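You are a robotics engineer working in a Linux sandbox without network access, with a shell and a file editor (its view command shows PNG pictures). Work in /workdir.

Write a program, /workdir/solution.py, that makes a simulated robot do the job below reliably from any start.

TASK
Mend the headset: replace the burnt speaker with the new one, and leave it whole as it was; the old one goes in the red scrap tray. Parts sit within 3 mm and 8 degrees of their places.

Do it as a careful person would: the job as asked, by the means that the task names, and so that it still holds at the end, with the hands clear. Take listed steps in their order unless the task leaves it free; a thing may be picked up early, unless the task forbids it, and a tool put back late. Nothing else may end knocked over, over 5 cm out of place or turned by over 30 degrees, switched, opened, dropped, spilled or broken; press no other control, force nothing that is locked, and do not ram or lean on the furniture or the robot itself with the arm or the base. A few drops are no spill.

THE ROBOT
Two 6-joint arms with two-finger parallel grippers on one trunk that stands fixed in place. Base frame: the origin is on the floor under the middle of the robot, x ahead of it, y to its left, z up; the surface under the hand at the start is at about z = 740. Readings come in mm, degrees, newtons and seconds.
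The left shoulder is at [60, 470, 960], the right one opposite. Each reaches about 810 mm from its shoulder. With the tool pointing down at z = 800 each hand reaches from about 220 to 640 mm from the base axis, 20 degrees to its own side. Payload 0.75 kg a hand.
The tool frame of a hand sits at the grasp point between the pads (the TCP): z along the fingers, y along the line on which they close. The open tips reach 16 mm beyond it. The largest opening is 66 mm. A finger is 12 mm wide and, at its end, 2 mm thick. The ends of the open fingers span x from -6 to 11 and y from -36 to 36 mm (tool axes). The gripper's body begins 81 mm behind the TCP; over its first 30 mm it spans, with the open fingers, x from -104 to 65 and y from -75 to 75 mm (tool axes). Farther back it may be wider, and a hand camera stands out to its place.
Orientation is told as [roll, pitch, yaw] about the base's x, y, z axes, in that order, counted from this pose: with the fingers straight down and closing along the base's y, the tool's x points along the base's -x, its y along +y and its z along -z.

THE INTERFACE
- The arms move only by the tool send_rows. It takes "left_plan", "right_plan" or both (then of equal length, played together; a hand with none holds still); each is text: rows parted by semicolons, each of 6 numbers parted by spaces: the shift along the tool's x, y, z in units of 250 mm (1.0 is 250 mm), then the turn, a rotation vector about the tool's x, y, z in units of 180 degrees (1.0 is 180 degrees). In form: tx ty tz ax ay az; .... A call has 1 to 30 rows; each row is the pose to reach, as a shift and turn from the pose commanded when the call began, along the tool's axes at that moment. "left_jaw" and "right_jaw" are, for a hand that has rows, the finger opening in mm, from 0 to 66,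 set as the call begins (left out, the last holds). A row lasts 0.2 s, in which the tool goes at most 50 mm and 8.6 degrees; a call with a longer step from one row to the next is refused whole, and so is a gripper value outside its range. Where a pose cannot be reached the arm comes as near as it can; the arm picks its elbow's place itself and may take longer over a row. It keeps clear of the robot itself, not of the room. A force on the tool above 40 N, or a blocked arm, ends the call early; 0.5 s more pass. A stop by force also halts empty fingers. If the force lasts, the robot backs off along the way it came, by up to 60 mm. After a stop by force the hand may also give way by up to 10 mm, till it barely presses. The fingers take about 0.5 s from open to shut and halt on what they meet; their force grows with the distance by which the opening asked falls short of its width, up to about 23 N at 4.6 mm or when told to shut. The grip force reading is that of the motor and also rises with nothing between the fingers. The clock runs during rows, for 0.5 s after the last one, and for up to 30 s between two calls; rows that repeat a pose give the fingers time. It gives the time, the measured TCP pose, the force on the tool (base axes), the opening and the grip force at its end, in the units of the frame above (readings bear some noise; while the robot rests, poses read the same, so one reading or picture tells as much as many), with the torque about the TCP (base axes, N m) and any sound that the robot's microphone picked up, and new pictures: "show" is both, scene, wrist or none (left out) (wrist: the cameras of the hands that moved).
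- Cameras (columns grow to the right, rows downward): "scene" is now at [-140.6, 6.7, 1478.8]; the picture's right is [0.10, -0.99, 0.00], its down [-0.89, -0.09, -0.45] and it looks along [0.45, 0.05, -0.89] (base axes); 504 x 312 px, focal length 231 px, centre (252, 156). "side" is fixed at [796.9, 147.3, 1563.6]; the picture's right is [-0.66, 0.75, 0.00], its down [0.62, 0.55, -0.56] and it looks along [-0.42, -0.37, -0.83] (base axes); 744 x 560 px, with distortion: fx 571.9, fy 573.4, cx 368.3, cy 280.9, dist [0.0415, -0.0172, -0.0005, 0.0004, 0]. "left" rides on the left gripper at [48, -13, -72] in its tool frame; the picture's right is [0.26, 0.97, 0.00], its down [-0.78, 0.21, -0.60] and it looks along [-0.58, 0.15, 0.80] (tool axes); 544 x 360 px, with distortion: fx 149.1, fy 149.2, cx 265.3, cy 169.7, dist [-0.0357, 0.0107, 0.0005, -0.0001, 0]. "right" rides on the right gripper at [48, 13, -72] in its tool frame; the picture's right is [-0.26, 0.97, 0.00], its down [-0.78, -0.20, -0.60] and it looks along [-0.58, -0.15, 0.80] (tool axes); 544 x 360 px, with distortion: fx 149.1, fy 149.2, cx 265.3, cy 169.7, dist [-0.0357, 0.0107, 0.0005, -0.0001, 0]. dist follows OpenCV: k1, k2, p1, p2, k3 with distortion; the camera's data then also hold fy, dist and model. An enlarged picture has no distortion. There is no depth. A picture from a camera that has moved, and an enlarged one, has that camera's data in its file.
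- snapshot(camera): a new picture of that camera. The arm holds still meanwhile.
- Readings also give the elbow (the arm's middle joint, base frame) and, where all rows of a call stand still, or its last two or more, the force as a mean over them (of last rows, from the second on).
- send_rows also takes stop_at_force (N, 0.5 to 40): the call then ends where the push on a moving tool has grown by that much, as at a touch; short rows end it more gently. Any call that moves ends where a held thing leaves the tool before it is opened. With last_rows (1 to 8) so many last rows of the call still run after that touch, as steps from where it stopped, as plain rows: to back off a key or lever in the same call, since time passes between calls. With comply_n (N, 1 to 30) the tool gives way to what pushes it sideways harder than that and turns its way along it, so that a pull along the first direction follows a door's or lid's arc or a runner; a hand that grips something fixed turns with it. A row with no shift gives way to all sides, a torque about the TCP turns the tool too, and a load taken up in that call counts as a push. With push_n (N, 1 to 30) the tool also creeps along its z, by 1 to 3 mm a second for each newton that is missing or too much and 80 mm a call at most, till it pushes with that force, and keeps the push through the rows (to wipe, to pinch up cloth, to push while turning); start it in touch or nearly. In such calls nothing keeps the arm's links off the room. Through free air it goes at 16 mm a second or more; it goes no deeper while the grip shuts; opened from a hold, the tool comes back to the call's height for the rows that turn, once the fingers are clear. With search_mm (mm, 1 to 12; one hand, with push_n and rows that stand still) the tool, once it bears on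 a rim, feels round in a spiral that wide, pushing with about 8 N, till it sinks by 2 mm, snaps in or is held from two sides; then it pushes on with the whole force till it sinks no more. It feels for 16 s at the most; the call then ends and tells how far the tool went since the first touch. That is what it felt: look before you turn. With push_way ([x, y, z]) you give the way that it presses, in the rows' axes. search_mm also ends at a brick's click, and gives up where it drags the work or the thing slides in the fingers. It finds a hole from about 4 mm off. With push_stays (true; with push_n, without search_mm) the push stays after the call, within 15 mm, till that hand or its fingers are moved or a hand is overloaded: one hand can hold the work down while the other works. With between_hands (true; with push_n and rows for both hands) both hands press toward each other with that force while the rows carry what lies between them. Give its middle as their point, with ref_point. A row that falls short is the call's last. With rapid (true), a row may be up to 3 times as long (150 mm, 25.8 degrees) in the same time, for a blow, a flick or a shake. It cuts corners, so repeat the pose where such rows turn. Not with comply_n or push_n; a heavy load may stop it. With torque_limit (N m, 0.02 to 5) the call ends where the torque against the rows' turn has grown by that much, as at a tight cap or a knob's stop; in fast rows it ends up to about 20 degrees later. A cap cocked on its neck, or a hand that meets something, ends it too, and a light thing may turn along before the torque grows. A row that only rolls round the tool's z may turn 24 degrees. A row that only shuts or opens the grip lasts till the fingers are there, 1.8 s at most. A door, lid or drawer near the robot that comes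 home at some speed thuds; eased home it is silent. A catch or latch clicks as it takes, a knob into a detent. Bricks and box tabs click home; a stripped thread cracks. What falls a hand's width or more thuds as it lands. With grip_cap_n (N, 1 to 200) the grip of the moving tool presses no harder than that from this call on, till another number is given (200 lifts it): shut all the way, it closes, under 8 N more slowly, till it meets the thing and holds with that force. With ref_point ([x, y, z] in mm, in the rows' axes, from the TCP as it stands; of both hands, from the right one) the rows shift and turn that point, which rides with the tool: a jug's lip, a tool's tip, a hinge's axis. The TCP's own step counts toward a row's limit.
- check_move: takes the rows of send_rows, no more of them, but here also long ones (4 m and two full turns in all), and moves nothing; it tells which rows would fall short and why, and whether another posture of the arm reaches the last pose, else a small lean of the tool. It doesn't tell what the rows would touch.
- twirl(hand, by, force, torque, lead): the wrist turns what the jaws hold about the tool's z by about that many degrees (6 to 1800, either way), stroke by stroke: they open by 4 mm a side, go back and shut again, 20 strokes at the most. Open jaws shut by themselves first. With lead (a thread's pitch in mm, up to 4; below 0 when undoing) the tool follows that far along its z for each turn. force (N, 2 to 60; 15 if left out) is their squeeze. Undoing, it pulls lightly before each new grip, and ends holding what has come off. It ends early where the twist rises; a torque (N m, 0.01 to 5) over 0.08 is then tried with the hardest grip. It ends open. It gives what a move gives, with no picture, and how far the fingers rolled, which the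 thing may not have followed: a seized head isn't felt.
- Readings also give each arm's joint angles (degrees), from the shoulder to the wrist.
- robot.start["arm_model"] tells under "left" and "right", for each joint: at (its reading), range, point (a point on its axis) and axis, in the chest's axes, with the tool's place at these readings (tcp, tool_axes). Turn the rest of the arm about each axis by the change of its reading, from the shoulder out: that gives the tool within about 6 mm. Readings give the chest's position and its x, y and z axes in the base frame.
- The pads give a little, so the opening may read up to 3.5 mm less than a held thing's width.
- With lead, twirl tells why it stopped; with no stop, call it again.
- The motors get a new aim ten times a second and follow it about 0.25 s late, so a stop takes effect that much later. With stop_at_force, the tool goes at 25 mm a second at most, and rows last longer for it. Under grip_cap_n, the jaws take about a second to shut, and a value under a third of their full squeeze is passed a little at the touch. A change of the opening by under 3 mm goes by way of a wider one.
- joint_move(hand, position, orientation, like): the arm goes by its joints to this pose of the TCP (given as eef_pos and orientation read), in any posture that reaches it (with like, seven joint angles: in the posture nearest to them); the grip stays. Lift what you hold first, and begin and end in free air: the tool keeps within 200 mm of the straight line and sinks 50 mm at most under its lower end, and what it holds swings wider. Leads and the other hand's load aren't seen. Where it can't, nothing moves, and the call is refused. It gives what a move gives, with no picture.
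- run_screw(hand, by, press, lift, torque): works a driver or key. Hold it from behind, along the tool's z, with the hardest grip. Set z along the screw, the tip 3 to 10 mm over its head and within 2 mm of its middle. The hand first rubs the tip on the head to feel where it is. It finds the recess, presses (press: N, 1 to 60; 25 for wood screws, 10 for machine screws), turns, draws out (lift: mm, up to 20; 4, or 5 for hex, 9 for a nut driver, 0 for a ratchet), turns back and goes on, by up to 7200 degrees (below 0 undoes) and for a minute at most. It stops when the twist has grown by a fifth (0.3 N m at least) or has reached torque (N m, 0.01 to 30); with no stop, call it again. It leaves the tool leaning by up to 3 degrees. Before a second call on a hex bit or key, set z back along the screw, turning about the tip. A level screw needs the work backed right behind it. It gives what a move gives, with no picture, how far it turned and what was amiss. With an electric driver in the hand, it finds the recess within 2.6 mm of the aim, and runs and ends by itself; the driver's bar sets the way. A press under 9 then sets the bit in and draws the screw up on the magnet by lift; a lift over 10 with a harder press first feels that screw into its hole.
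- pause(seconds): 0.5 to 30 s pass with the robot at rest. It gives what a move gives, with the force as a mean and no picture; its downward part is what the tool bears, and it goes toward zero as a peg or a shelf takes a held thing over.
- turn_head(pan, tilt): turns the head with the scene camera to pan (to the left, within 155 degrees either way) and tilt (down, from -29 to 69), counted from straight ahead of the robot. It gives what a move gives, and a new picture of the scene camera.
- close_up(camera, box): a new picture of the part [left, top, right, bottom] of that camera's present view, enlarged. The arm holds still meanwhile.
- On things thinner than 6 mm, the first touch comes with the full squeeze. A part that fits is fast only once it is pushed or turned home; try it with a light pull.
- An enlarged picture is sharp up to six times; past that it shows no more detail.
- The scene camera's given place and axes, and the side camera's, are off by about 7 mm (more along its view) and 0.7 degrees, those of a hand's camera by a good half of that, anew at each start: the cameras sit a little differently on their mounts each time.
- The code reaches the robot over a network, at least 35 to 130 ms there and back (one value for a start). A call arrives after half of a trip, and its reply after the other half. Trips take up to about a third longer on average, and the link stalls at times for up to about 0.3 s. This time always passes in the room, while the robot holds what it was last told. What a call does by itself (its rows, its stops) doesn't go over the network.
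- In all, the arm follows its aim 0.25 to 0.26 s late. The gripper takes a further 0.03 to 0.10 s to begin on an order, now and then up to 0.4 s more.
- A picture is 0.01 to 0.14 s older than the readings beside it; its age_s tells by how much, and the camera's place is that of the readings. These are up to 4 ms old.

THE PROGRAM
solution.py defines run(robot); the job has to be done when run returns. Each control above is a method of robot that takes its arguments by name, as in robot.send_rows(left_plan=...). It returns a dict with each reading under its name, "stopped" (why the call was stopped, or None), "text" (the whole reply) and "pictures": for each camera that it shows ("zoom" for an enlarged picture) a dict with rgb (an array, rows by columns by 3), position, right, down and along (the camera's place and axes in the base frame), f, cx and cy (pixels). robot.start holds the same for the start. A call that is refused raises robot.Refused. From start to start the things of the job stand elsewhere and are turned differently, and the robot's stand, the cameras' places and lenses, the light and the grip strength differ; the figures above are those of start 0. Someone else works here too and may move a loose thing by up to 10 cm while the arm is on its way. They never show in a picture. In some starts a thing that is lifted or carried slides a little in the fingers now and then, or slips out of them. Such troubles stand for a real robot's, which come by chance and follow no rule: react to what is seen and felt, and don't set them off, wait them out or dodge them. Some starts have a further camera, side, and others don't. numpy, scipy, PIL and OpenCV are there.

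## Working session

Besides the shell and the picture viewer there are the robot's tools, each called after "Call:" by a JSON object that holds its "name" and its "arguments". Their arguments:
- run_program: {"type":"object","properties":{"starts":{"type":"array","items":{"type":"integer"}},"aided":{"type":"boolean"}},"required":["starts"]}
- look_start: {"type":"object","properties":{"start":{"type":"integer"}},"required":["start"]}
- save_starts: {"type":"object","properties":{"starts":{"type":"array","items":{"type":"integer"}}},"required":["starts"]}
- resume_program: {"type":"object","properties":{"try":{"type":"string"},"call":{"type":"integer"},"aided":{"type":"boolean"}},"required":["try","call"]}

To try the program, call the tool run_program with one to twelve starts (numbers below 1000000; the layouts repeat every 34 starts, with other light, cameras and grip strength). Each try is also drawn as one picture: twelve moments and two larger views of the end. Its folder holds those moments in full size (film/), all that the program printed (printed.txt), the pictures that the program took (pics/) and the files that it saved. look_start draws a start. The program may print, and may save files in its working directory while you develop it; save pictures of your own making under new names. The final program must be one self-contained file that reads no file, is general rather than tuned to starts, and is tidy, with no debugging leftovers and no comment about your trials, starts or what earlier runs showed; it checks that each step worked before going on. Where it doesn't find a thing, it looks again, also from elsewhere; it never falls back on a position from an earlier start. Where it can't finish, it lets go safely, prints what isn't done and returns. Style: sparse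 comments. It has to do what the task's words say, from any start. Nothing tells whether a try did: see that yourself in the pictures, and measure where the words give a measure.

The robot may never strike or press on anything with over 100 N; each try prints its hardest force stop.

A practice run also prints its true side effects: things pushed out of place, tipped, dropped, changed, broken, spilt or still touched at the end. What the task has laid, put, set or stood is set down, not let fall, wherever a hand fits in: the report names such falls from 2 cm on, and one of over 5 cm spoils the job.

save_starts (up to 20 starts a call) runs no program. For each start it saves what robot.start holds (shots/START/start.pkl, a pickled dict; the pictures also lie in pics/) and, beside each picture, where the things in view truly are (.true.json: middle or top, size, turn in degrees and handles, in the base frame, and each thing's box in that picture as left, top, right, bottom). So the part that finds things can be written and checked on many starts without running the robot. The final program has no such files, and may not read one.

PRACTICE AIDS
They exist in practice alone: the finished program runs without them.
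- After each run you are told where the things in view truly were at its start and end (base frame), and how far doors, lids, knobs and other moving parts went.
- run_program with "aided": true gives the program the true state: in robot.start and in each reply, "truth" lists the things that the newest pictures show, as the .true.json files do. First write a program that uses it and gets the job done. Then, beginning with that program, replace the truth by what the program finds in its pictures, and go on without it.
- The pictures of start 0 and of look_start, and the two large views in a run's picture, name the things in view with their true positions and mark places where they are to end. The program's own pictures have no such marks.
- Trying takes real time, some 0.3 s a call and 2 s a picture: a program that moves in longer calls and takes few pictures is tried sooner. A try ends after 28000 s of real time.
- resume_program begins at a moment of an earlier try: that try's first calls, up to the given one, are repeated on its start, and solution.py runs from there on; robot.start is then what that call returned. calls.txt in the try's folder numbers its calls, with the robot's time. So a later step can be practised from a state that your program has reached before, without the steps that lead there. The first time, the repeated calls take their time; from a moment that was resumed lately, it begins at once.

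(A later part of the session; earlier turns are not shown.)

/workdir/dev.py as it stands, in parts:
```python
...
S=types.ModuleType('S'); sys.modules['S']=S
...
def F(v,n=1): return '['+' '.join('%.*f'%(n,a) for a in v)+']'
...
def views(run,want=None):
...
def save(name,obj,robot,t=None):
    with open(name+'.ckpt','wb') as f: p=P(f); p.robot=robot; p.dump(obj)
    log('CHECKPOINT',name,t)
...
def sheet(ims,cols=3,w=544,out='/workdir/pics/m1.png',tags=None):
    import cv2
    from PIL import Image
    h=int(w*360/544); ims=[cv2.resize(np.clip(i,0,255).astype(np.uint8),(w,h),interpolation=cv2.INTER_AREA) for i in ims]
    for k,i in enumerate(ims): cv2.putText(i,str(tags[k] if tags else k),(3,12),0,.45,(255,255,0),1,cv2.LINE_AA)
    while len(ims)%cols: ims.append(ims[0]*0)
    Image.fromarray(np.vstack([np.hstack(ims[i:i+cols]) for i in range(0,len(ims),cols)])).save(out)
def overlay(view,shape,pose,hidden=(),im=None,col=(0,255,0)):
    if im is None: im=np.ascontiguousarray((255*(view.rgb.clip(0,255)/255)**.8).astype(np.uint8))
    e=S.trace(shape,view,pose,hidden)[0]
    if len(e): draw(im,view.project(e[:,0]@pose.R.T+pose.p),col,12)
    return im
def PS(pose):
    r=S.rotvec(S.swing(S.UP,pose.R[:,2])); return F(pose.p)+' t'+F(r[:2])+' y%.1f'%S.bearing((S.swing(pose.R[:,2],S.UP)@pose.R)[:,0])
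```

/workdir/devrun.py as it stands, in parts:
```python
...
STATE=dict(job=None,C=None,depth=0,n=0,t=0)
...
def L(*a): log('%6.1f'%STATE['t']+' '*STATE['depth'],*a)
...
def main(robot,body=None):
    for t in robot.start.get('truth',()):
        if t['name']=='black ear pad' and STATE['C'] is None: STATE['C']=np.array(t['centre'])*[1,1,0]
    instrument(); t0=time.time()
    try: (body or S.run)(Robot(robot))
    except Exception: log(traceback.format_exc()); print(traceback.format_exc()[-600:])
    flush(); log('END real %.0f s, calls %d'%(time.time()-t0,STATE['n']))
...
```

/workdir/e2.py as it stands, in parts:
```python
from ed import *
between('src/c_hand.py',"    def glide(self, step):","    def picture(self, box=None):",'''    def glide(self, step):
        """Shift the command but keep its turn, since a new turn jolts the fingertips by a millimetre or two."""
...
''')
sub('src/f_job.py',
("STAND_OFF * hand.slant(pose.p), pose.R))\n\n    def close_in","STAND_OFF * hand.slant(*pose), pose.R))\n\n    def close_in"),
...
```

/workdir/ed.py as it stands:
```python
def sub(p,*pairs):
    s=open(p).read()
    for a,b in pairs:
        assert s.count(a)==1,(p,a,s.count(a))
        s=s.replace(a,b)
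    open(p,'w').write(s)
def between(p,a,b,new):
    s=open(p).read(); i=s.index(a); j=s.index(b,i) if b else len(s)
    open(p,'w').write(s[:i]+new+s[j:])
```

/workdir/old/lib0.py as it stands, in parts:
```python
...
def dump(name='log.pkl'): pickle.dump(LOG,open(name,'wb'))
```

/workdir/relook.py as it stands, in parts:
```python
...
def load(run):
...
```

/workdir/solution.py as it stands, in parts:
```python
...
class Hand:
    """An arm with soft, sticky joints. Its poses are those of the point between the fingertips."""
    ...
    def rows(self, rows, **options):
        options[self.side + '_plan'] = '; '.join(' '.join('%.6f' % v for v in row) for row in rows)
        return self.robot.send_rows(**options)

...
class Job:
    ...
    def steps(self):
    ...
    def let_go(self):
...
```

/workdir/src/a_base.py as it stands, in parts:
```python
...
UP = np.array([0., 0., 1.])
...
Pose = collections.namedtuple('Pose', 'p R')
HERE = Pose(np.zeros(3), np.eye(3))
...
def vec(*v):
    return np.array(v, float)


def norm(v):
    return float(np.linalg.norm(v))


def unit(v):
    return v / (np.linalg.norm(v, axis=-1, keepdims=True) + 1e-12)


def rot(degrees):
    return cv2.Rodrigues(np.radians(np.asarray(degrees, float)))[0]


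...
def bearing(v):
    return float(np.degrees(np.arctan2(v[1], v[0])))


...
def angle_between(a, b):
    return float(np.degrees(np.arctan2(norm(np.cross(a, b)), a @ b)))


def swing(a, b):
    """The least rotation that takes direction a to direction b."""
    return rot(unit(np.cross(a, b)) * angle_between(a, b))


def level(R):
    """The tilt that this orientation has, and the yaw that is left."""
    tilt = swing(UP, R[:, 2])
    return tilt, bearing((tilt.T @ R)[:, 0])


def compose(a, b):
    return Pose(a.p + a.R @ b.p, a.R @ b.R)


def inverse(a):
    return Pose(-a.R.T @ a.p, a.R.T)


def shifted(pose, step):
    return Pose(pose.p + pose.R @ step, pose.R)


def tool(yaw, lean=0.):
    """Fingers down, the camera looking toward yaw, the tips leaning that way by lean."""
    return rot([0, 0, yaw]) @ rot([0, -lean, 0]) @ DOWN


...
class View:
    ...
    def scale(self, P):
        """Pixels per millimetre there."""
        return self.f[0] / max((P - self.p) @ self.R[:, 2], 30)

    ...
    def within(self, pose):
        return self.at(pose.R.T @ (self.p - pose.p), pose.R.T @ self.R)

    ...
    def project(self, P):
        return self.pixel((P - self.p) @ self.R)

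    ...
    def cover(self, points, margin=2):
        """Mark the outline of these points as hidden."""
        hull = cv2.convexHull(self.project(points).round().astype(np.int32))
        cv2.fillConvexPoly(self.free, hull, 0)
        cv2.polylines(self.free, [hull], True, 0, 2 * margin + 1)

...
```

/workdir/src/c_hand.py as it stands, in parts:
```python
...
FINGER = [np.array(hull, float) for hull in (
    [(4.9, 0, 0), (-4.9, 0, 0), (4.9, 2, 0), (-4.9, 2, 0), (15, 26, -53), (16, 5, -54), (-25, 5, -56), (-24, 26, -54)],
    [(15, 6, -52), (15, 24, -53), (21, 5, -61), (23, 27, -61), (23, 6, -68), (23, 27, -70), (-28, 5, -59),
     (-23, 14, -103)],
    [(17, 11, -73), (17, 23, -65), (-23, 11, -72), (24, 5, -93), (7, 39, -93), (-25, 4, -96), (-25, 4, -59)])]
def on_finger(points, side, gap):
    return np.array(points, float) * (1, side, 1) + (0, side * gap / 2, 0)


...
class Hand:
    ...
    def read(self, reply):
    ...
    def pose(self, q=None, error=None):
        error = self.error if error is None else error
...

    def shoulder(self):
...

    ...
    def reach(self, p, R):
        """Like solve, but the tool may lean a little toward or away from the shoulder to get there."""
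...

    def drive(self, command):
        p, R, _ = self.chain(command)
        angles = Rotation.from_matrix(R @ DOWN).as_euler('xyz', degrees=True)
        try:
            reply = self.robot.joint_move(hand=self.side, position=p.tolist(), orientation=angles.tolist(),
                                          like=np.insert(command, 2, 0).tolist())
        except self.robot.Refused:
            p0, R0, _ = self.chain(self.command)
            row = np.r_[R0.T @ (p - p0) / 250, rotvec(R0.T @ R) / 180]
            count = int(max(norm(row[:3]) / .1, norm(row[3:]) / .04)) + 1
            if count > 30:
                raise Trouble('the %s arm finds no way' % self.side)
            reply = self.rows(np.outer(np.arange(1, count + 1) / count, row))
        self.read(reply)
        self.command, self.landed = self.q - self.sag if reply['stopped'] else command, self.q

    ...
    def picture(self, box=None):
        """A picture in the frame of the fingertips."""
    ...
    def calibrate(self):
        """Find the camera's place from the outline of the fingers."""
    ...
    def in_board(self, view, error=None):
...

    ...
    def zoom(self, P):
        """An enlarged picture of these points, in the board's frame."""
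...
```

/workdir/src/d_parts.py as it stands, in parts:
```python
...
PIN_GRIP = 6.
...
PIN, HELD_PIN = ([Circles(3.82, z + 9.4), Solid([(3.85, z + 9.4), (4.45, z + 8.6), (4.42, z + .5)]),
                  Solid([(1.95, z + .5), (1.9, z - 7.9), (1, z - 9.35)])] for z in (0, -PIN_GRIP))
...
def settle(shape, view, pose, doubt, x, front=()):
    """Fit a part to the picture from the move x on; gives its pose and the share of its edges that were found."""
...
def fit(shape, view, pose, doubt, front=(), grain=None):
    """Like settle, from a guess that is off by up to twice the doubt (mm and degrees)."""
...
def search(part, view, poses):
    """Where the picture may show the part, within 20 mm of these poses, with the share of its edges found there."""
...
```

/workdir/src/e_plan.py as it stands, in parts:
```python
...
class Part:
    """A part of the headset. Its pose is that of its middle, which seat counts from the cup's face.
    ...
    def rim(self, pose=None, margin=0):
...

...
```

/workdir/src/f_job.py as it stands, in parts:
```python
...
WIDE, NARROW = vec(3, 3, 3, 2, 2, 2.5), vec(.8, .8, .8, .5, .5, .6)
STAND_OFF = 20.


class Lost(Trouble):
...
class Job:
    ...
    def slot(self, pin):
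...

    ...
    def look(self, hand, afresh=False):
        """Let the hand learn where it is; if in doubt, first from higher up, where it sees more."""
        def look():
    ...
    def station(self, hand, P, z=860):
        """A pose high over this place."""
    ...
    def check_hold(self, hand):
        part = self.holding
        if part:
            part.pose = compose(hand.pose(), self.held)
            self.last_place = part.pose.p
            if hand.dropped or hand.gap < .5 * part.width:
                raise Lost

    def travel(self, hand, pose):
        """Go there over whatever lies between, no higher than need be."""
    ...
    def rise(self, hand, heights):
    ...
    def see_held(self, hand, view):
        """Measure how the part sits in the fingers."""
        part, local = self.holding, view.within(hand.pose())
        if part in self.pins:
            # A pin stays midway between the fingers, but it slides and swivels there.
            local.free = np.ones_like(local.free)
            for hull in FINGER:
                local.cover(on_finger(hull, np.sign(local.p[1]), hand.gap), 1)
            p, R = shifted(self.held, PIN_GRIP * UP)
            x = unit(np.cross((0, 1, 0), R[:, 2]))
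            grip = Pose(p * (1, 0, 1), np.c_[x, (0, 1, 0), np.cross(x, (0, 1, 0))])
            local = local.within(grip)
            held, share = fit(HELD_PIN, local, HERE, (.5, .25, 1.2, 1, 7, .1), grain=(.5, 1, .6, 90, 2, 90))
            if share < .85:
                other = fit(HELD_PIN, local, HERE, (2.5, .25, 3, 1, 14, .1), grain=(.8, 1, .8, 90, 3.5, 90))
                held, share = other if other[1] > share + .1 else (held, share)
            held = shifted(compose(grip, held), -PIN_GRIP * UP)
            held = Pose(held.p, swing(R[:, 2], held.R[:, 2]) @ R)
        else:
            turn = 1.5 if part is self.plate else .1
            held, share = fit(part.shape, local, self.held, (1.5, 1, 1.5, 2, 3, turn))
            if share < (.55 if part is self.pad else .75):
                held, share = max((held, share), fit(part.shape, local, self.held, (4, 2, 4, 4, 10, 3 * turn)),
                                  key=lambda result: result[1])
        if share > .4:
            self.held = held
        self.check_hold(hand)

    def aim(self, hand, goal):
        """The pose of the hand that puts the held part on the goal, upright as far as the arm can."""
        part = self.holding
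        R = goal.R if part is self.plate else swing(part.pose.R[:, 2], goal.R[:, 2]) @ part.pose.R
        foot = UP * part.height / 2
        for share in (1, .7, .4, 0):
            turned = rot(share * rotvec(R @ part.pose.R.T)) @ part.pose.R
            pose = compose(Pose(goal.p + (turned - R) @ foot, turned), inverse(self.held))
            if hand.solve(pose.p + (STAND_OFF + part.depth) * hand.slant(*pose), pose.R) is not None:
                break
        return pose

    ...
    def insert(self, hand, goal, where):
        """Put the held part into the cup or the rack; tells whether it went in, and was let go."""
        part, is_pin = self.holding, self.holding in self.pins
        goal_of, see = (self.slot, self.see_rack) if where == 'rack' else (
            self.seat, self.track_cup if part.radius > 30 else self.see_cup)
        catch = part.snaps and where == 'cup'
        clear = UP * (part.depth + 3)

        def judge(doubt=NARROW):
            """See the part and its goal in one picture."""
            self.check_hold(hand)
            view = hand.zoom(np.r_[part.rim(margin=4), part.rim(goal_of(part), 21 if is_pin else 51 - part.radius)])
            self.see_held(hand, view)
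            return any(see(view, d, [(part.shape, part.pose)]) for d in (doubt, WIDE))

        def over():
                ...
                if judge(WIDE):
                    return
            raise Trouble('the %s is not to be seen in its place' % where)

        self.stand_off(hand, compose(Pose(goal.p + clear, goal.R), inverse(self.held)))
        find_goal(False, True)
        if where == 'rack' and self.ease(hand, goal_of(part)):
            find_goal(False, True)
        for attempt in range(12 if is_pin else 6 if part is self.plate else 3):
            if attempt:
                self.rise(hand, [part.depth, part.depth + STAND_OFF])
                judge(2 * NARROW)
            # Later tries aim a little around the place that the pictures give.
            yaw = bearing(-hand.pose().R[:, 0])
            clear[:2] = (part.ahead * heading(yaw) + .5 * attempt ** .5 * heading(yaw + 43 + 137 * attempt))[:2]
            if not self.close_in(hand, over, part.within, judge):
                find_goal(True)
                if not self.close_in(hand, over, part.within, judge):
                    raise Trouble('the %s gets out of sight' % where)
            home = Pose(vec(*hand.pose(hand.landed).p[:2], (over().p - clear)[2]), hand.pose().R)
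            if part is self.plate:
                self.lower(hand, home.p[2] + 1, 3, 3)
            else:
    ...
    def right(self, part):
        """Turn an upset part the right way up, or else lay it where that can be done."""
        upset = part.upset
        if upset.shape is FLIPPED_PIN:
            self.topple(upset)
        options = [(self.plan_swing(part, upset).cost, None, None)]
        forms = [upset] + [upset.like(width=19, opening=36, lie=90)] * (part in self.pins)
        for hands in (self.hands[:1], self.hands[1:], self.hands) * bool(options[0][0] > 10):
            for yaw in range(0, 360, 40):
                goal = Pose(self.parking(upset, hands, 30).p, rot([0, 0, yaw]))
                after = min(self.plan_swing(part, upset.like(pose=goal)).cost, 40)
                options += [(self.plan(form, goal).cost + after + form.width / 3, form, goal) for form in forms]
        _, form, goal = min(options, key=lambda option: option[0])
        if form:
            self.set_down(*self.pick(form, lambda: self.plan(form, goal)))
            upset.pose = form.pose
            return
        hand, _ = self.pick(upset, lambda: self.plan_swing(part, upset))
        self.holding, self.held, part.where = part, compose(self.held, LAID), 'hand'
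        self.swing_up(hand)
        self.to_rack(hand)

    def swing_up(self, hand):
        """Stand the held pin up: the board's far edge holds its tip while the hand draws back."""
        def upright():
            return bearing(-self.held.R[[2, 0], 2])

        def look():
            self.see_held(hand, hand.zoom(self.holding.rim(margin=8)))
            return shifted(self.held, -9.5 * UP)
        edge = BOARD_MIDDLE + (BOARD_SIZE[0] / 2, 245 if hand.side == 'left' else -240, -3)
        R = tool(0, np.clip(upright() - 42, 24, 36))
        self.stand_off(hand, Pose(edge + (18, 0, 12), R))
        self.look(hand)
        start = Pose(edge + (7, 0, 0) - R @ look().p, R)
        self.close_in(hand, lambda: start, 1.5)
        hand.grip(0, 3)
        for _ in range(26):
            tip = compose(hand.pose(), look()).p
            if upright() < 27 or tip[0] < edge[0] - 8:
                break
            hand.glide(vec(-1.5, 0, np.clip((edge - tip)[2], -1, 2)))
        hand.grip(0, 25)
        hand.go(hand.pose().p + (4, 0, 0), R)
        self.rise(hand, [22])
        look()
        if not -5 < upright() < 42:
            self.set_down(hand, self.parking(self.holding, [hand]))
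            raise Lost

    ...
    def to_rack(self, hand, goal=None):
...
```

```bash
cd /workdir && cat > t_held.py <<'E'
from dev import *
import json,glob
from PIL import Image
R='runs/056_start1031/pics/'
def pic(n):
    f=glob.glob(R+'%03d_*.json'%n)[0]; d=json.load(open(f)); d['rgb']=np.array(Image.open(f[:-4]+'png')); return d
start=pickle.load(open('shots/1031/start.pkl','rb'))
class Fake:
    def __init__(s): s.start=start; s.queue=[]
    def close_up(s,**k): return {'pictures':{'zoom':pic(s.queue.pop(0))}}
    def snapshot(s,camera): return {'pictures':{camera:pic(s.queue.pop(0))}}
rb=Fake(); S.PICTURE_AGE=0
job=S.Job(rb); h=job.hands[1]
h.grip=lambda gap,*a:setattr(h,'gap',gap-.2*(gap<66))
h.fresh=False
rb.queue=[10,12,14]; print(h.calibrate(),h.mount[0])
h.gap=7.6; pin=job.pins[0]; job.holding=pin; h.dropped=False
import sys
for lean in (28,):
    T=S.Pose(S.vec(0,0,3.7),S.tool(0,lean)); job.held=S.inverse(T)
    ims=[];tags=[]
    for n in (380,383,386,390,393,396,399,402,405,408,411,415):
        rb.queue=[n]; h.fresh=False
        v=h.in_board(h.picture([0,0,1,1]))
        res=[];fit=S.fit
        def f2(*a,**k):
            r=fit(*a,**k); res.append(r[1]); return r
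        S.fit=f2; job.see_held(h,v); S.fit=fit
        print(n,F(job.held.p),'up %.0f'%S.bearing(-job.held.R[[2,0],2]),F(res,2),'scale %.1f'%v.scale(pin.pose.p))
        im=overlay(v,S.PIN,pin.pose); u=v.project(pin.pose.p).astype(int); ims.append(im[max(u[1]-70,0):u[1]+62,u[0]-100:u[0]+100]); tags.append(n)
sheet(ims,4,360,tags=tags)
E
python3 t_held.py
```

```text
True [ 48.38   9.86 -88.31]
380 [2.0 0.0 3.2] up 34 [0.69 0.69] scale 4.6
383 [1.9 0.2 3.5] up 35 [0.74 0.54] scale 5.8
386 [3.5 0.1 4.4] up 44 [0.64 0.71] scale 6.7
390 [1.5 -0.2 8.6] up 62 [0.49 0.61] scale 5.8
393 [1.5 -0.0 4.3] up 37 [0.62 0.80] scale 5.8
396 [1.6 -0.0 4.2] up 37 [0.90] scale 7.3
399 [1.6 -0.0 4.2] up 37 [0.79 0.78] scale 5.7
402 [1.6 -0.0 4.1] up 37 [0.89] scale 7.1
405 [1.5 -0.0 4.3] up 37 [0.77 0.75] scale 5.3
408 [1.1 -0.2 8.6] up 57 [0.56 0.75] scale 7.3
411 [-0.6 -0.1 7.0] up 61 [0.74 0.76] scale 5.3
415 [1.5 -0.0 4.3] up 37 [0.65 0.88] scale 6.6
```

View /workdir/pics/m1.png

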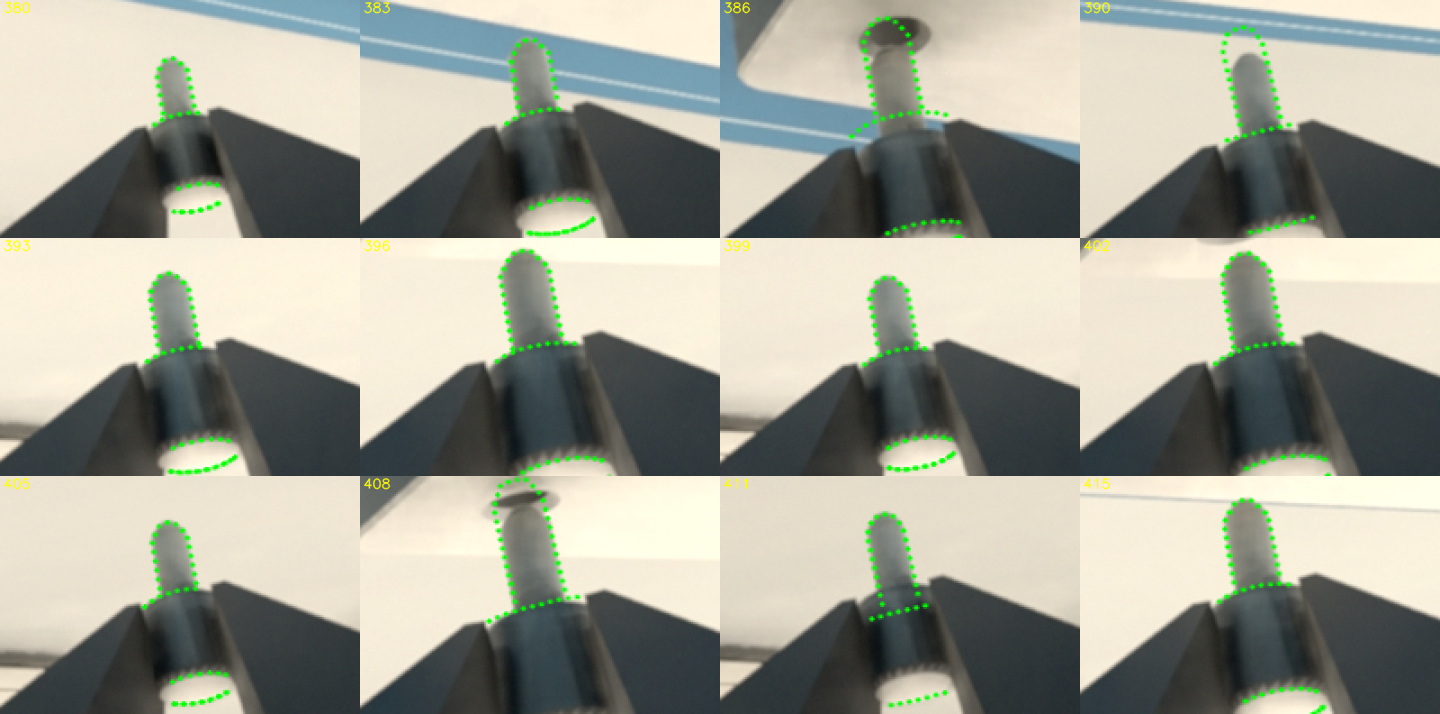

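```bash
cd /workdir && cat > t_hs.py <<'E'
import glob,re,sys,numpy as np
E=[]
for f in sorted(glob.glob('runs/05[0-9]_*/dev.txt')):
    if sys.argv[1:] and f.split('/')[1][:3] not in sys.argv[1:]: continue
    T=open(f).read().split('\n'); part=None; bad=[]
    for i,l in enumerate(T):
        if 'CARRY' in l: part=l.split('CARRY')[1].split()[0]
        m=re.search(r'held \[(.*?)\] up (-?\d+) \[(.*?)\] t\[(.*?)\] y\S+ TRUE \[(.*?)\] t(\d+)',l)
        if m and part=='pin':
            t=np.hypot(*map(float,m.group(4).split())); p=np.array(m.group(3).split(),float); q=np.array(m.group(5).split(),float)
            if np.linalg.norm(p-q)>12: continue
            sh=max(float(x) for x in re.findall(r'q([\d.]+)',' '.join(k for k in T[i-2:i] if 'HELD_PIN' in k)) or [0])
            E.append((t-float(m.group(6)),sh))
            if abs(E[-1][0])>7: bad.append('%d:%+.0f/%.2f'%(i+1,*E[-1]))
    if bad: print(f.split('/')[1],len(bad),' '.join(bad[:7]))
E=np.array(E); print(len(E),'abs err pct',np.percentile(abs(E[:,0]),[50,90,99]),'share pct',np.percentile(E[:,1],[1,10,50]))
E
python3 t_hs.py
```

```text
050_start136 3 193:-7/0.80 604:-7/0.88 1444:-7/0.85
050_start145 1 444:+8/0.63
050_start147 4 470:+14/0.79 475:+22/0.75 480:+21/0.62 485:+13/0.53
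051_start165 1 393:+8/0.54
051_start181 4 280:-12/0.68 315:-10/0.68 343:-8/0.75 1304:+8/0.81
052_start205 3 1625:-89/0.00 1747:+7/0.84 1751:+7/0.85
052_start215 8 471:+17/0.63 478:-10/0.69 518:+13/0.64 700:-8/0.87 797:-71/0.00 918:+13/0.80 923:+22/0.65
052_start236 1 409:+10/0.57
055_start238 1 353:-9/0.69
2161 abs err pct [0.5        1.3031738  7.45595225] share pct [0.626 0.78  0.88 ]
```

```bash
cd /workdir && cat > mk_held.py <<'E'
from dev import *
seqs=[]
for run in sorted(glob.glob('runs/05[0-25]_*')):
    f=open(run+'/views.pkl','rb'); k=-1; cur=None; last=-9
    while True:
        try: d=pickle.load(f)
        except EOFError: break
        k+=1
        fits=[x for x in d['fits'] if x[0]=='HELD_PIN']
        if not fits or not d['truth']: continue
        guess=S.shifted(fits[0][3],-S.PIN_GRIP*S.UP)
        pins=[t for t in d['truth'] if 'pin' in t[0]]
        t=min(pins,key=lambda t:S.norm(t[1]-guess.p)) if pins else None
        e=dict(view=d['view'],pose=d['pose'],gap=d['gap'],k=k,guess=guess,tilt=t[2] if t and S.norm(t[1]-guess.p)<12 and t[2]<60 else None)
        if k-last>2: cur=dict(run=run[5:],ev=[]); seqs.append(cur)
        cur['ev'].append(e); last=k
print(len(seqs),sum(len(s['ev']) for s in seqs))
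pickle.dump(seqs,open('held.pkl','wb'))
E
python3 mk_held.py; ls -la held.pkl
cat > ev_held.py <<'E'
from dev import *
import sys,time,multiprocessing as mp
seqs=pickle.load(open('held.pkl','rb'))
def unpack(v):
    v=S.copy.copy(v); v.rgb=S.cv2.imdecode(v.rgb,1).astype(np.float32)*np.float32(v.gain)
    v.free=np.unpackbits(v.free,axis=1)[:,:v.rgb.shape[1]].astype(np.float32); v.blurred={}; return v
class H:
    dropped=False
    def pose(s): return s.P
def job():
    j=S.Job.__new__(S.Job); pin=S.Part('pin',S.PIN,4.5,19,S.UP,9.7,9,18,3.7); j.pins=[pin]; j.holding=pin; j.plate=j.pad=None; return j
def one(i):
    s=seqs[i]; j=job(); h=H(); out=[]
    j.held=S.compose(S.inverse(s['ev'][0]['pose']),s['ev'][0]['guess'])
    for e in s['ev']:
        h.P,h.gap=e['pose'],max(e['gap'],4.6); j.see_held(h,unpack(e['view']))
        t=S.angle_between(j.holding.pose.R[:,2],S.UP)
        out.append((i,e['k'],np.nan if e['tilt'] is None else t-e['tilt'],*S.shifted(j.held,-9.5*S.UP).p))
    return out
def evaluate(idx=None,name=None):
    t0=time.time()
    with mp.Pool(2) as p: R=p.map(one,idx or range(len(seqs)),4)
    E=np.concatenate(R); e=abs(E[:,2]); e=e[~np.isnan(e)]
    jumps=np.concatenate([np.linalg.norm(np.diff(np.array(r)[:,3:],axis=0),axis=1) for r in R])
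    print(name,len(e),'pct',np.percentile(e,[50,90,99]),'>4:',(e>4).sum(),'>7:',(e>7).sum(),'tip jumps >1:',(jumps>1).sum(),'>2:',(jumps>2).sum(),'%.0fs'%(time.time()-t0))
    return E
if __name__=='__main__':
    E=evaluate(name='cur'); np.save('held_%s.npy'%sys.argv[1],E)
    for r in E[abs(E[:,2])>5][:40]: print(seqs[int(r[0])]['run'][:3]+':'+seqs[int(r[0])]['run'][9:],int(r[0]),int(r[1]),'%+.0f'%r[2],end=' | ')
E
OMP_NUM_THREADS=1 OPENBLAS_NUM_THREADS=1 python3 ev_held.py v0
```

```text
368 2278
-rw-r--r-- 1 agent agent 173739091 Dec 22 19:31 held.pkl
cur 2153 pct [0.5  1.31 7.37] >4: 59 >7: 23 tip jumps >1: 102 >2: 45 86s
050:115 1 34 +7 | 050:136 4 24 -7 | 050:136 7 75 -7 | 050:145 36 57 +8 | 050:147 51 58 -7 | 050:147 51 59 -7 | 050:147 51 60 -7 | 050:147 51 61 -7 | 050:147 51 62 -6 | 050:147 51 68 +6 | 050:147 51 69 +6 | 050:147 51 70 +22 | 050:147 51 71 +27 | 050:147 51 72 +18 | 050:157 80 60 +7 | 050:157 80 62 +6 | 050:157 80 64 +6 | 051:165 135 43 +6 | 051:165 135 46 +8 | 051:170 161 218 -5 | 051:170 161 232 -6 | 051:170 161 236 -7 | 051:181 162 34 -12 | 051:181 162 35 -6 | 051:181 162 37 +6 | 051:181 162 38 -10 | 051:181 162 42 -10 | 051:181 162 43 -9 | 051:181 162 46 -5 | 051:181 166 167 +8 | 052:205 184 227 +7 | 052:205 184 228 +6 | 052:215 198 56 +15 | 052:215 198 57 -10 | 052:215 199 65 +13 | 052:215 200 86 -5 | 052:215 200 87 -6 | 052:215 200 88 -6 | 052:215 200 96 -7 | 052:215 200 98 -8 | 
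```

```bash
cd /workdir && cat > t_held2.py <<'E'
import sys
from ev_held import *
from S import *
def make(margin=.1,first=True,shape=None,good=.85,wide=(2.5,.25,3,1,14,.1)):
    def see_held(self,hand,view):
        SH=shape or HELD_PIN
        part,local=self.holding,view.within(hand.pose())
        local.free=np.ones_like(local.free)
        for hull in FINGER: local.cover(on_finger(hull,np.sign(local.p[1]),hand.gap),1)
        p,R=shifted(self.held,PIN_GRIP*UP)
        x=unit(np.cross((0,1,0),R[:,2]))
        grip=Pose(p*(1,0,1),np.c_[x,(0,1,0),np.cross(x,(0,1,0))])
        local=local.within(grip)
        held,share=settle(SH,local,HERE,vec(.5,.25,1.2,1,7,.1),np.zeros(6)) if first else (None,-1)
        for doubt,grain in (((.5,.25,1.2,1,7,.1),(.5,1,.6,90,2,90)),(wide,(.8,1,.8,90,3.5,90))):
            if share<good:
                other=fit(SH,local,HERE,doubt,grain=grain)
                if other[1]>share+margin: held,share=other
        held=shifted(compose(grip,held),-PIN_GRIP*UP)
        held=Pose(held.p,swing(R[:,2],held.R[:,2])@R)
        if share>.4: self.held=held
        part.pose=compose(hand.pose(),self.held); self.share=share
    S.Job.see_held=see_held
TINT=[HELD_PIN[0]._replace(tint=(0,0,1)),HELD_PIN[1],HELD_PIN[2]]
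if __name__=='__main__':
    E0=np.load('held_v0.npy'); hard=sorted({int(r[0]) for r in E0 if abs(r[2])>3.5}); print(len(hard))
    make(first=False); evaluate(hard,'v0')
    make(); evaluate(hard,'margin')
    make(shape=TINT); evaluate(hard,'margin+tint')
    make(shape=TINT,first=False); evaluate(hard,'tint')
E
OMP_NUM_THREADS=1 OPENBLAS_NUM_THREADS=1 python3 t_held2.py
```

```text
25
v0 264 pct [ 1.25  6.8  20.68] >4: 59 >7: 23 tip jumps >1: 77 >2: 40 12s
margin 264 pct [ 0.96  6.07 11.99] >4: 49 >7: 18 tip jumps >1: 50 >2: 14 11s
margin+tint 264 pct [0.85 5.23 8.76] >4: 39 >7: 12 tip jumps >1: 44 >2: 15 16s
tint 264 pct [0.94 5.21 9.7 ] >4: 42 >7: 11 tip jumps >1: 60 >2: 29 15s
```

```bash
cd /workdir && cat > t_held3.py <<'E'
from t_held2 import *
def show(items,**k):
    make(**k); ims=[];tags=[]
    for i in sorted({i for i,_ in items}):
        s=seqs[i]; j=job(); h=H(); j.held=S.compose(S.inverse(s['ev'][0]['pose']),s['ev'][0]['guess'])
        for e in s['ev']:
            h.P,h.gap=e['pose'],max(e['gap'],4.6); v=unpack(e['view']); j.see_held(h,v)
            if (i,e['k']) in items:
                v.free[:]=1; im=overlay(v,S.PIN,j.holding.pose); u=v.project(j.holding.pose.p); r=12*v.scale(j.holding.pose.p)
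                ims.append(cv2.getRectSubPix(im,(int(3*r),int(2*r)),tuple(u))); tags.append('%d:%d t%.0f/%s q%.2f up%.0f'%(i,e['k'],S.angle_between(j.holding.pose.R[:,2],S.UP),e['tilt'],j.share,S.bearing(-j.held.R[[2,0],2])))
    sheet(ims,4,360,tags=tags)
if __name__=='__main__':
    E0=np.load('held_v0.npy'); hard=sorted({int(r[0]) for r in E0 if abs(r[2])>3.5})
    make(shape=TINT); E=evaluate(hard,'x'); bad=[(int(r[0]),int(r[1])) for r in E[abs(E[:,2])>5]]
    print(bad); show(bad[::max(1,len(bad)//15)][:16],shape=TINT)
E
OMP_NUM_THREADS=1 python3 t_held3.py
```

```text
x 264 pct [0.85 5.23 8.76] >4: 39 >7: 12 tip jumps >1: 44 >2: 15 16s
[(4, 24), (7, 75), (21, 68), (51, 55), (51, 58), (51, 59), (51, 60), (51, 61), (51, 62), (161, 218), (161, 232), (161, 236), (162, 33), (162, 41), (162, 42), (162, 43), (166, 168), (184, 227), (184, 228), (200, 86), (200, 87), (200, 88), (200, 90), (200, 91), (200, 93), (200, 94), (200, 96), (200, 98), (201, 134), (205, 297), (273, 44), (273, 45)]
```

View /workdir/pics/m1.png

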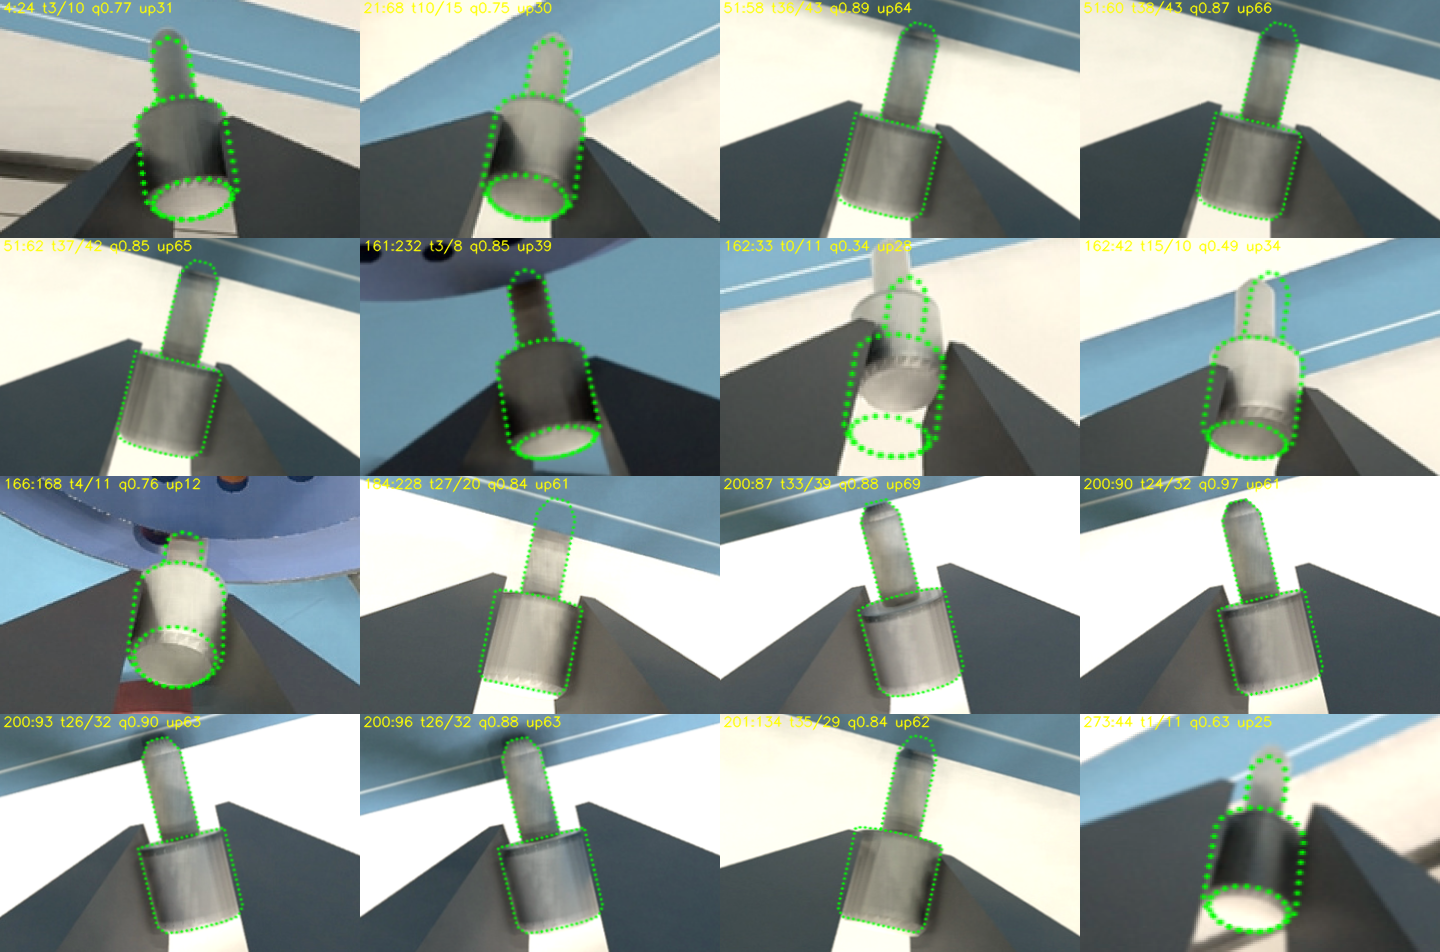

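```bash
cd /workdir && cat > t_held4.py <<'E'
from t_held2 import *
make(); evaluate(None,'margin')
make(shape=TINT); evaluate(None,'margin+tint')
E
OMP_NUM_THREADS=1 python3 t_held4.py
sed -e 's/^from dev import \*/from t_held2 import *\nimport os; make(shape=TINT if os.environ.get("T") else None)/' -e 's/for n in (380.*/for n in [int(f[-13:-10]) for f in sorted(glob.glob(R+"*_zoom.json")) if int(f[-13:-10])>=380]:/' -e "s/        print(n,F(job.held.p).*/        print('%.0f'%S.bearing(-job.held.R[[2,0],2]),end=' ')/" -e '/overlay/d' -e '/^sheet/d' t_held.py > t_held5.py; python3 t_held5.py; echo; T=1 python3 t_held5.py
```

```text
margin 2153 pct [0.49 1.25 6.52] >4: 52 >7: 20 tip jumps >1: 82 >2: 19 88s
margin+tint 2153 pct [0.51 1.7  7.68] >4: 68 >7: 28 tip jumps >1: 96 >2: 25 141s
True [ 48.38   9.86 -88.31]
34 35 36 37 37 37 37 37 37 38 37 37 42 43 44 43 43 44 43 44 43 44 43 44 43 44 43 44 44 43 43 43 44 43 44 43 44 43 44 44 44 43 44 38 38 39 39 39 39 39 48 49 52 52 54 53 57 55 56 57 56 57 56 57 56 56 57 56 59 61 63 60 60 59 60 60 60 61 61 61 61 61 62 61 60 61 61 61 62 61 64 62 61 64 62 64 63 62 61 63 60 
True [ 48.38   9.86 -88.31]
34 35 36 37 37 37 37 37 37 38 37 37 42 43 44 43 43 44 43 44 43 44 43 44 43 44 44 44 44 43 43 43 44 44 44 43 44 43 44 44 44 43 44 38 38 39 39 39 39 39 48 48 49 49 49 49 49 50 50 50 50 50 50 51 52 52 52 52 56 57 59 58 58 61 61 61 61 61 61 61 61 61 61 60 59 63 61 62 61 60 63 61 62 65 63 64 65 63 64 64 65 
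```

```bash
cd /workdir && grep -c INJECT runs/04[6-9]*/dev.txt | grep -v ":0" | tr '\n' ' '; grep -h INJECT runs/0*/dev.txt | awk '{print $3,$4}' | sed 's/\[.*//' | sort | uniq -c; cat inj_pins.py; grep -h -E "left the tool|held thing" runs/05*/dev.txt | wc -l; python3 - <<'E'
from ed import sub
sub('src/f_job.py',
("""            held, share = fit(HELD_PIN, local, HERE, (.5, .25, 1.2, 1, 7, .1), grain=(.5, 1, .6, 90, 2, 90))
            if share < .85:
                other = fit(HELD_PIN, local, HERE, (2.5, .25, 3, 1, 14, .1), grain=(.8, 1, .8, 90, 3.5, 90))
                held, share = other if other[1] > share + .1 else (held, share)
""","""            near, far = vec(.5, .25, 1.2, 1, 7, .1), vec(2.5, .25, 3, 1, 14, .1)
            held, share = settle(HELD_PIN, local, HERE, near, np.zeros(6))
            for doubt, grain in ((near, (.5, 1, .6, 90, 2, 90)), (far, (.8, 1, .8, 90, 3.5, 90))):
                if share < .85:
                    other = fit(HELD_PIN, local, HERE, doubt, grain=grain)
                    held, share = other if other[1] > share + .1 else (held, share)
"""),
("""    def aim(self, hand, goal):
""","""    def swivel(self):
        \"\"\"How far the hand must lean for the held pin to be upright.\"\"\"
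        return bearing(-self.held.R[[2, 0], 2])

    def aim(self, hand, goal):
"""),
("""        part = self.holding
        self.travel(hand, compose(Pose(goal.p + 20 * UP, goal.R), inverse(self.held)))
        self.look(hand)
        self.see_held(hand, hand.zoom(part.rim(margin=8)))
""","""        def above():
            return compose(Pose(goal.p + 20 * UP, goal.R), inverse(self.held))
        part = self.holding
        if self.swivel() > STEEP and part in self.pins or not hand.reaches(*above()):
            goal = Pose(goal.p, self.station(hand, goal.p).R @ self.held.R)
        self.travel(hand, above())
        self.look(hand)
        self.see_held(hand, hand.zoom(part.rim(margin=8)))
"""),
("""        for attempt in range(12 if is_pin else 6 if part is self.plate else 3):
            if attempt:
                self.rise(hand, [part.depth, part.depth + STAND_OFF])
                judge(2 * NARROW)
""","""        for attempt in range(12 if is_pin else 6 if part is self.plate else 3):
            if attempt:
                self.rise(hand, [part.depth, part.depth + STAND_OFF])
                judge(2 * NARROW)
            if is_pin and self.swivel() > STEEP:
                return False
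"""),
("""        self.swing_up(hand)
        self.to_rack(hand)

""","""        self.to_rack(hand)

"""),
("""        def upright():
            return bearing(-self.held.R[[2, 0], 2])

""",""),
("np.clip(upright() - 42","np.clip(self.swivel() - 42"),
("if upright() < 27","if self.swivel() < 27"),
("if not -5 < upright() < 42:","if not -5 < self.swivel() < 42:"),
("""        pin = self.holding
        if goal is None:
            turn = bearing(self.slot(pin).p - hand.shoulder()) - bearing(-hand.pose().R[:, 0])
            goal = Pose(self.slot(pin).p, rot([0, 0, level(pin.pose.R)[1] + turn]))
        if not self.insert(hand, goal, 'rack'):
""","""        def facing():
            turn = bearing(self.slot(pin).p - hand.shoulder()) - bearing(-hand.pose().R[:, 0])
            return Pose(self.slot(pin).p, rot([0, 0, level(pin.pose.R)[1] + turn]))
        pin = self.holding
        inside = self.swivel() <= STEEP and self.insert(hand, goal or facing(), 'rack')
        if not inside and self.swivel() > STEEP:
            self.swing_up(hand)
            inside = self.insert(hand, facing(), 'rack')
        if not inside:
"""),
("STAND_OFF = 20.\n","STAND_OFF = 20.\nSTEEP = 48.\n"))
sub('src/c_hand.py',
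("""    def drive(self, command):
""","""    def reaches(self, p, R):
        with contextlib.suppress(Trouble):
            return self.reach(p, R) is not None

    def drive(self, command):
"""))
E
grep -h -o -E "held \[[^]]*\] up -?[0-9]+" runs/05[125]*/dev.txt | awk '{print int($NF/5)*5}' | sort -n | uniq -c | tr '\n' ' '
```

```text
runs/047_start0/dev.txt:1 runs/047_start1/dev.txt:1 runs/047_start11/dev.txt:3 runs/047_start12/dev.txt:2 runs/047_start18/dev.txt:3 runs/047_start2/dev.txt:1 runs/047_start27/dev.txt:2 runs/047_start3/dev.txt:3 runs/048_start0/dev.txt:3 runs/048_start1/dev.txt:3 runs/048_start12/dev.txt:4 runs/048_start2/dev.txt:1 runs/048_start20/dev.txt:2 runs/048_start24/dev.txt:4 runs/048_start27/dev.txt:4 runs/048_start5/dev.txt:3      40 pin 
import sys; sys.path.insert(0,'/workdir')
import devrun, numpy as np
from devrun import S, L
def body(robot):
    job=S.Job(robot); devrun.STATE['cap']=850
    rng=np.random.default_rng(int(abs(sum(robot.start['left_eef_pos'])*10)))
    devrun.inject(job,rng,lambda p:p in job.pins,(1,12))
    try:
        for name,step in list(job.steps())[:4]: step()
    except S.Trouble as t: print('Stopped',t); L('TROUBLE',t)
    job.let_go()
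def run(robot): devrun.main(robot,body)
6
      1 -25       4 -20      13 -15       2 -10      34 -5     192 0     275 5     792 10     296 15     648 20     412 25     191 30      88 35      47 40       6 45       2 50       1 55      15 60      24 65      10 70       6 75 
```

```bash
cd /workdir && cat > inj_all.py <<'E'
import sys; sys.path.insert(0,'/workdir')
import devrun, numpy as np
from devrun import S, L, PS
PDISC,PPIN=.5,.1
def body(robot):
    job=S.Job(robot); devrun.STATE['cap']=2100
    rng=np.random.default_rng(int(abs(sum(robot.start['left_eef_pos'])*10)))
    st=dict(left=0,seen={},swings=0)
    carry=S.Job.carry
    def carry2(j,part,*a):
        st['seen'][part]=st['seen'].get(part,0)+1
        st['left']=rng.integers(1,11) if st['seen'][part]<3 and rng.random()<(PPIN if part in j.pins else PDISC) else 0
        return carry(j,part,*a)
    S.Job.carry=carry2
    dr=S.Hand.drive
    def drive(h,c):
        dr(h,c); p=job.holding
        if p is not None and p.where=='hand' and st['left']:
            st['left']-=1
            if st['left']==0:
                L('INJECT',p.name,PS(S.compose(h.pose(),job.held)))
                h.read(h.rows(np.zeros((4,6)),**{h.side+'_jaw':min(66,p.width+8)})); h.read(h.rows(np.zeros((4,6)),**{h.side+'_jaw':0}))
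    S.Hand.drive=drive
    swing=S.Job.swing_up; swivel=S.Job.swivel
    def swing2(j,h):
        st['swings']+=1
        if st['swings']>1: return swing(j,h)
        S.Job.swivel=lambda j:swivel(j)-30
        try: swing(j,h)
        finally: S.Job.swivel=swivel
        L('PARTIAL',swivel(j))
        if rng.random()<.5: swing(j,h)
    S.Job.swing_up=swing2
    try:
        for name,step in job.steps(): step()
    except S.Trouble as t: print('Stopped',t); L('TROUBLE',t)
    job.let_go()
def run(robot): devrun.main(robot,body)
E
python3 -c "import inj_all"; cp inj_all.py solution.py
```

```text
(no output)
```

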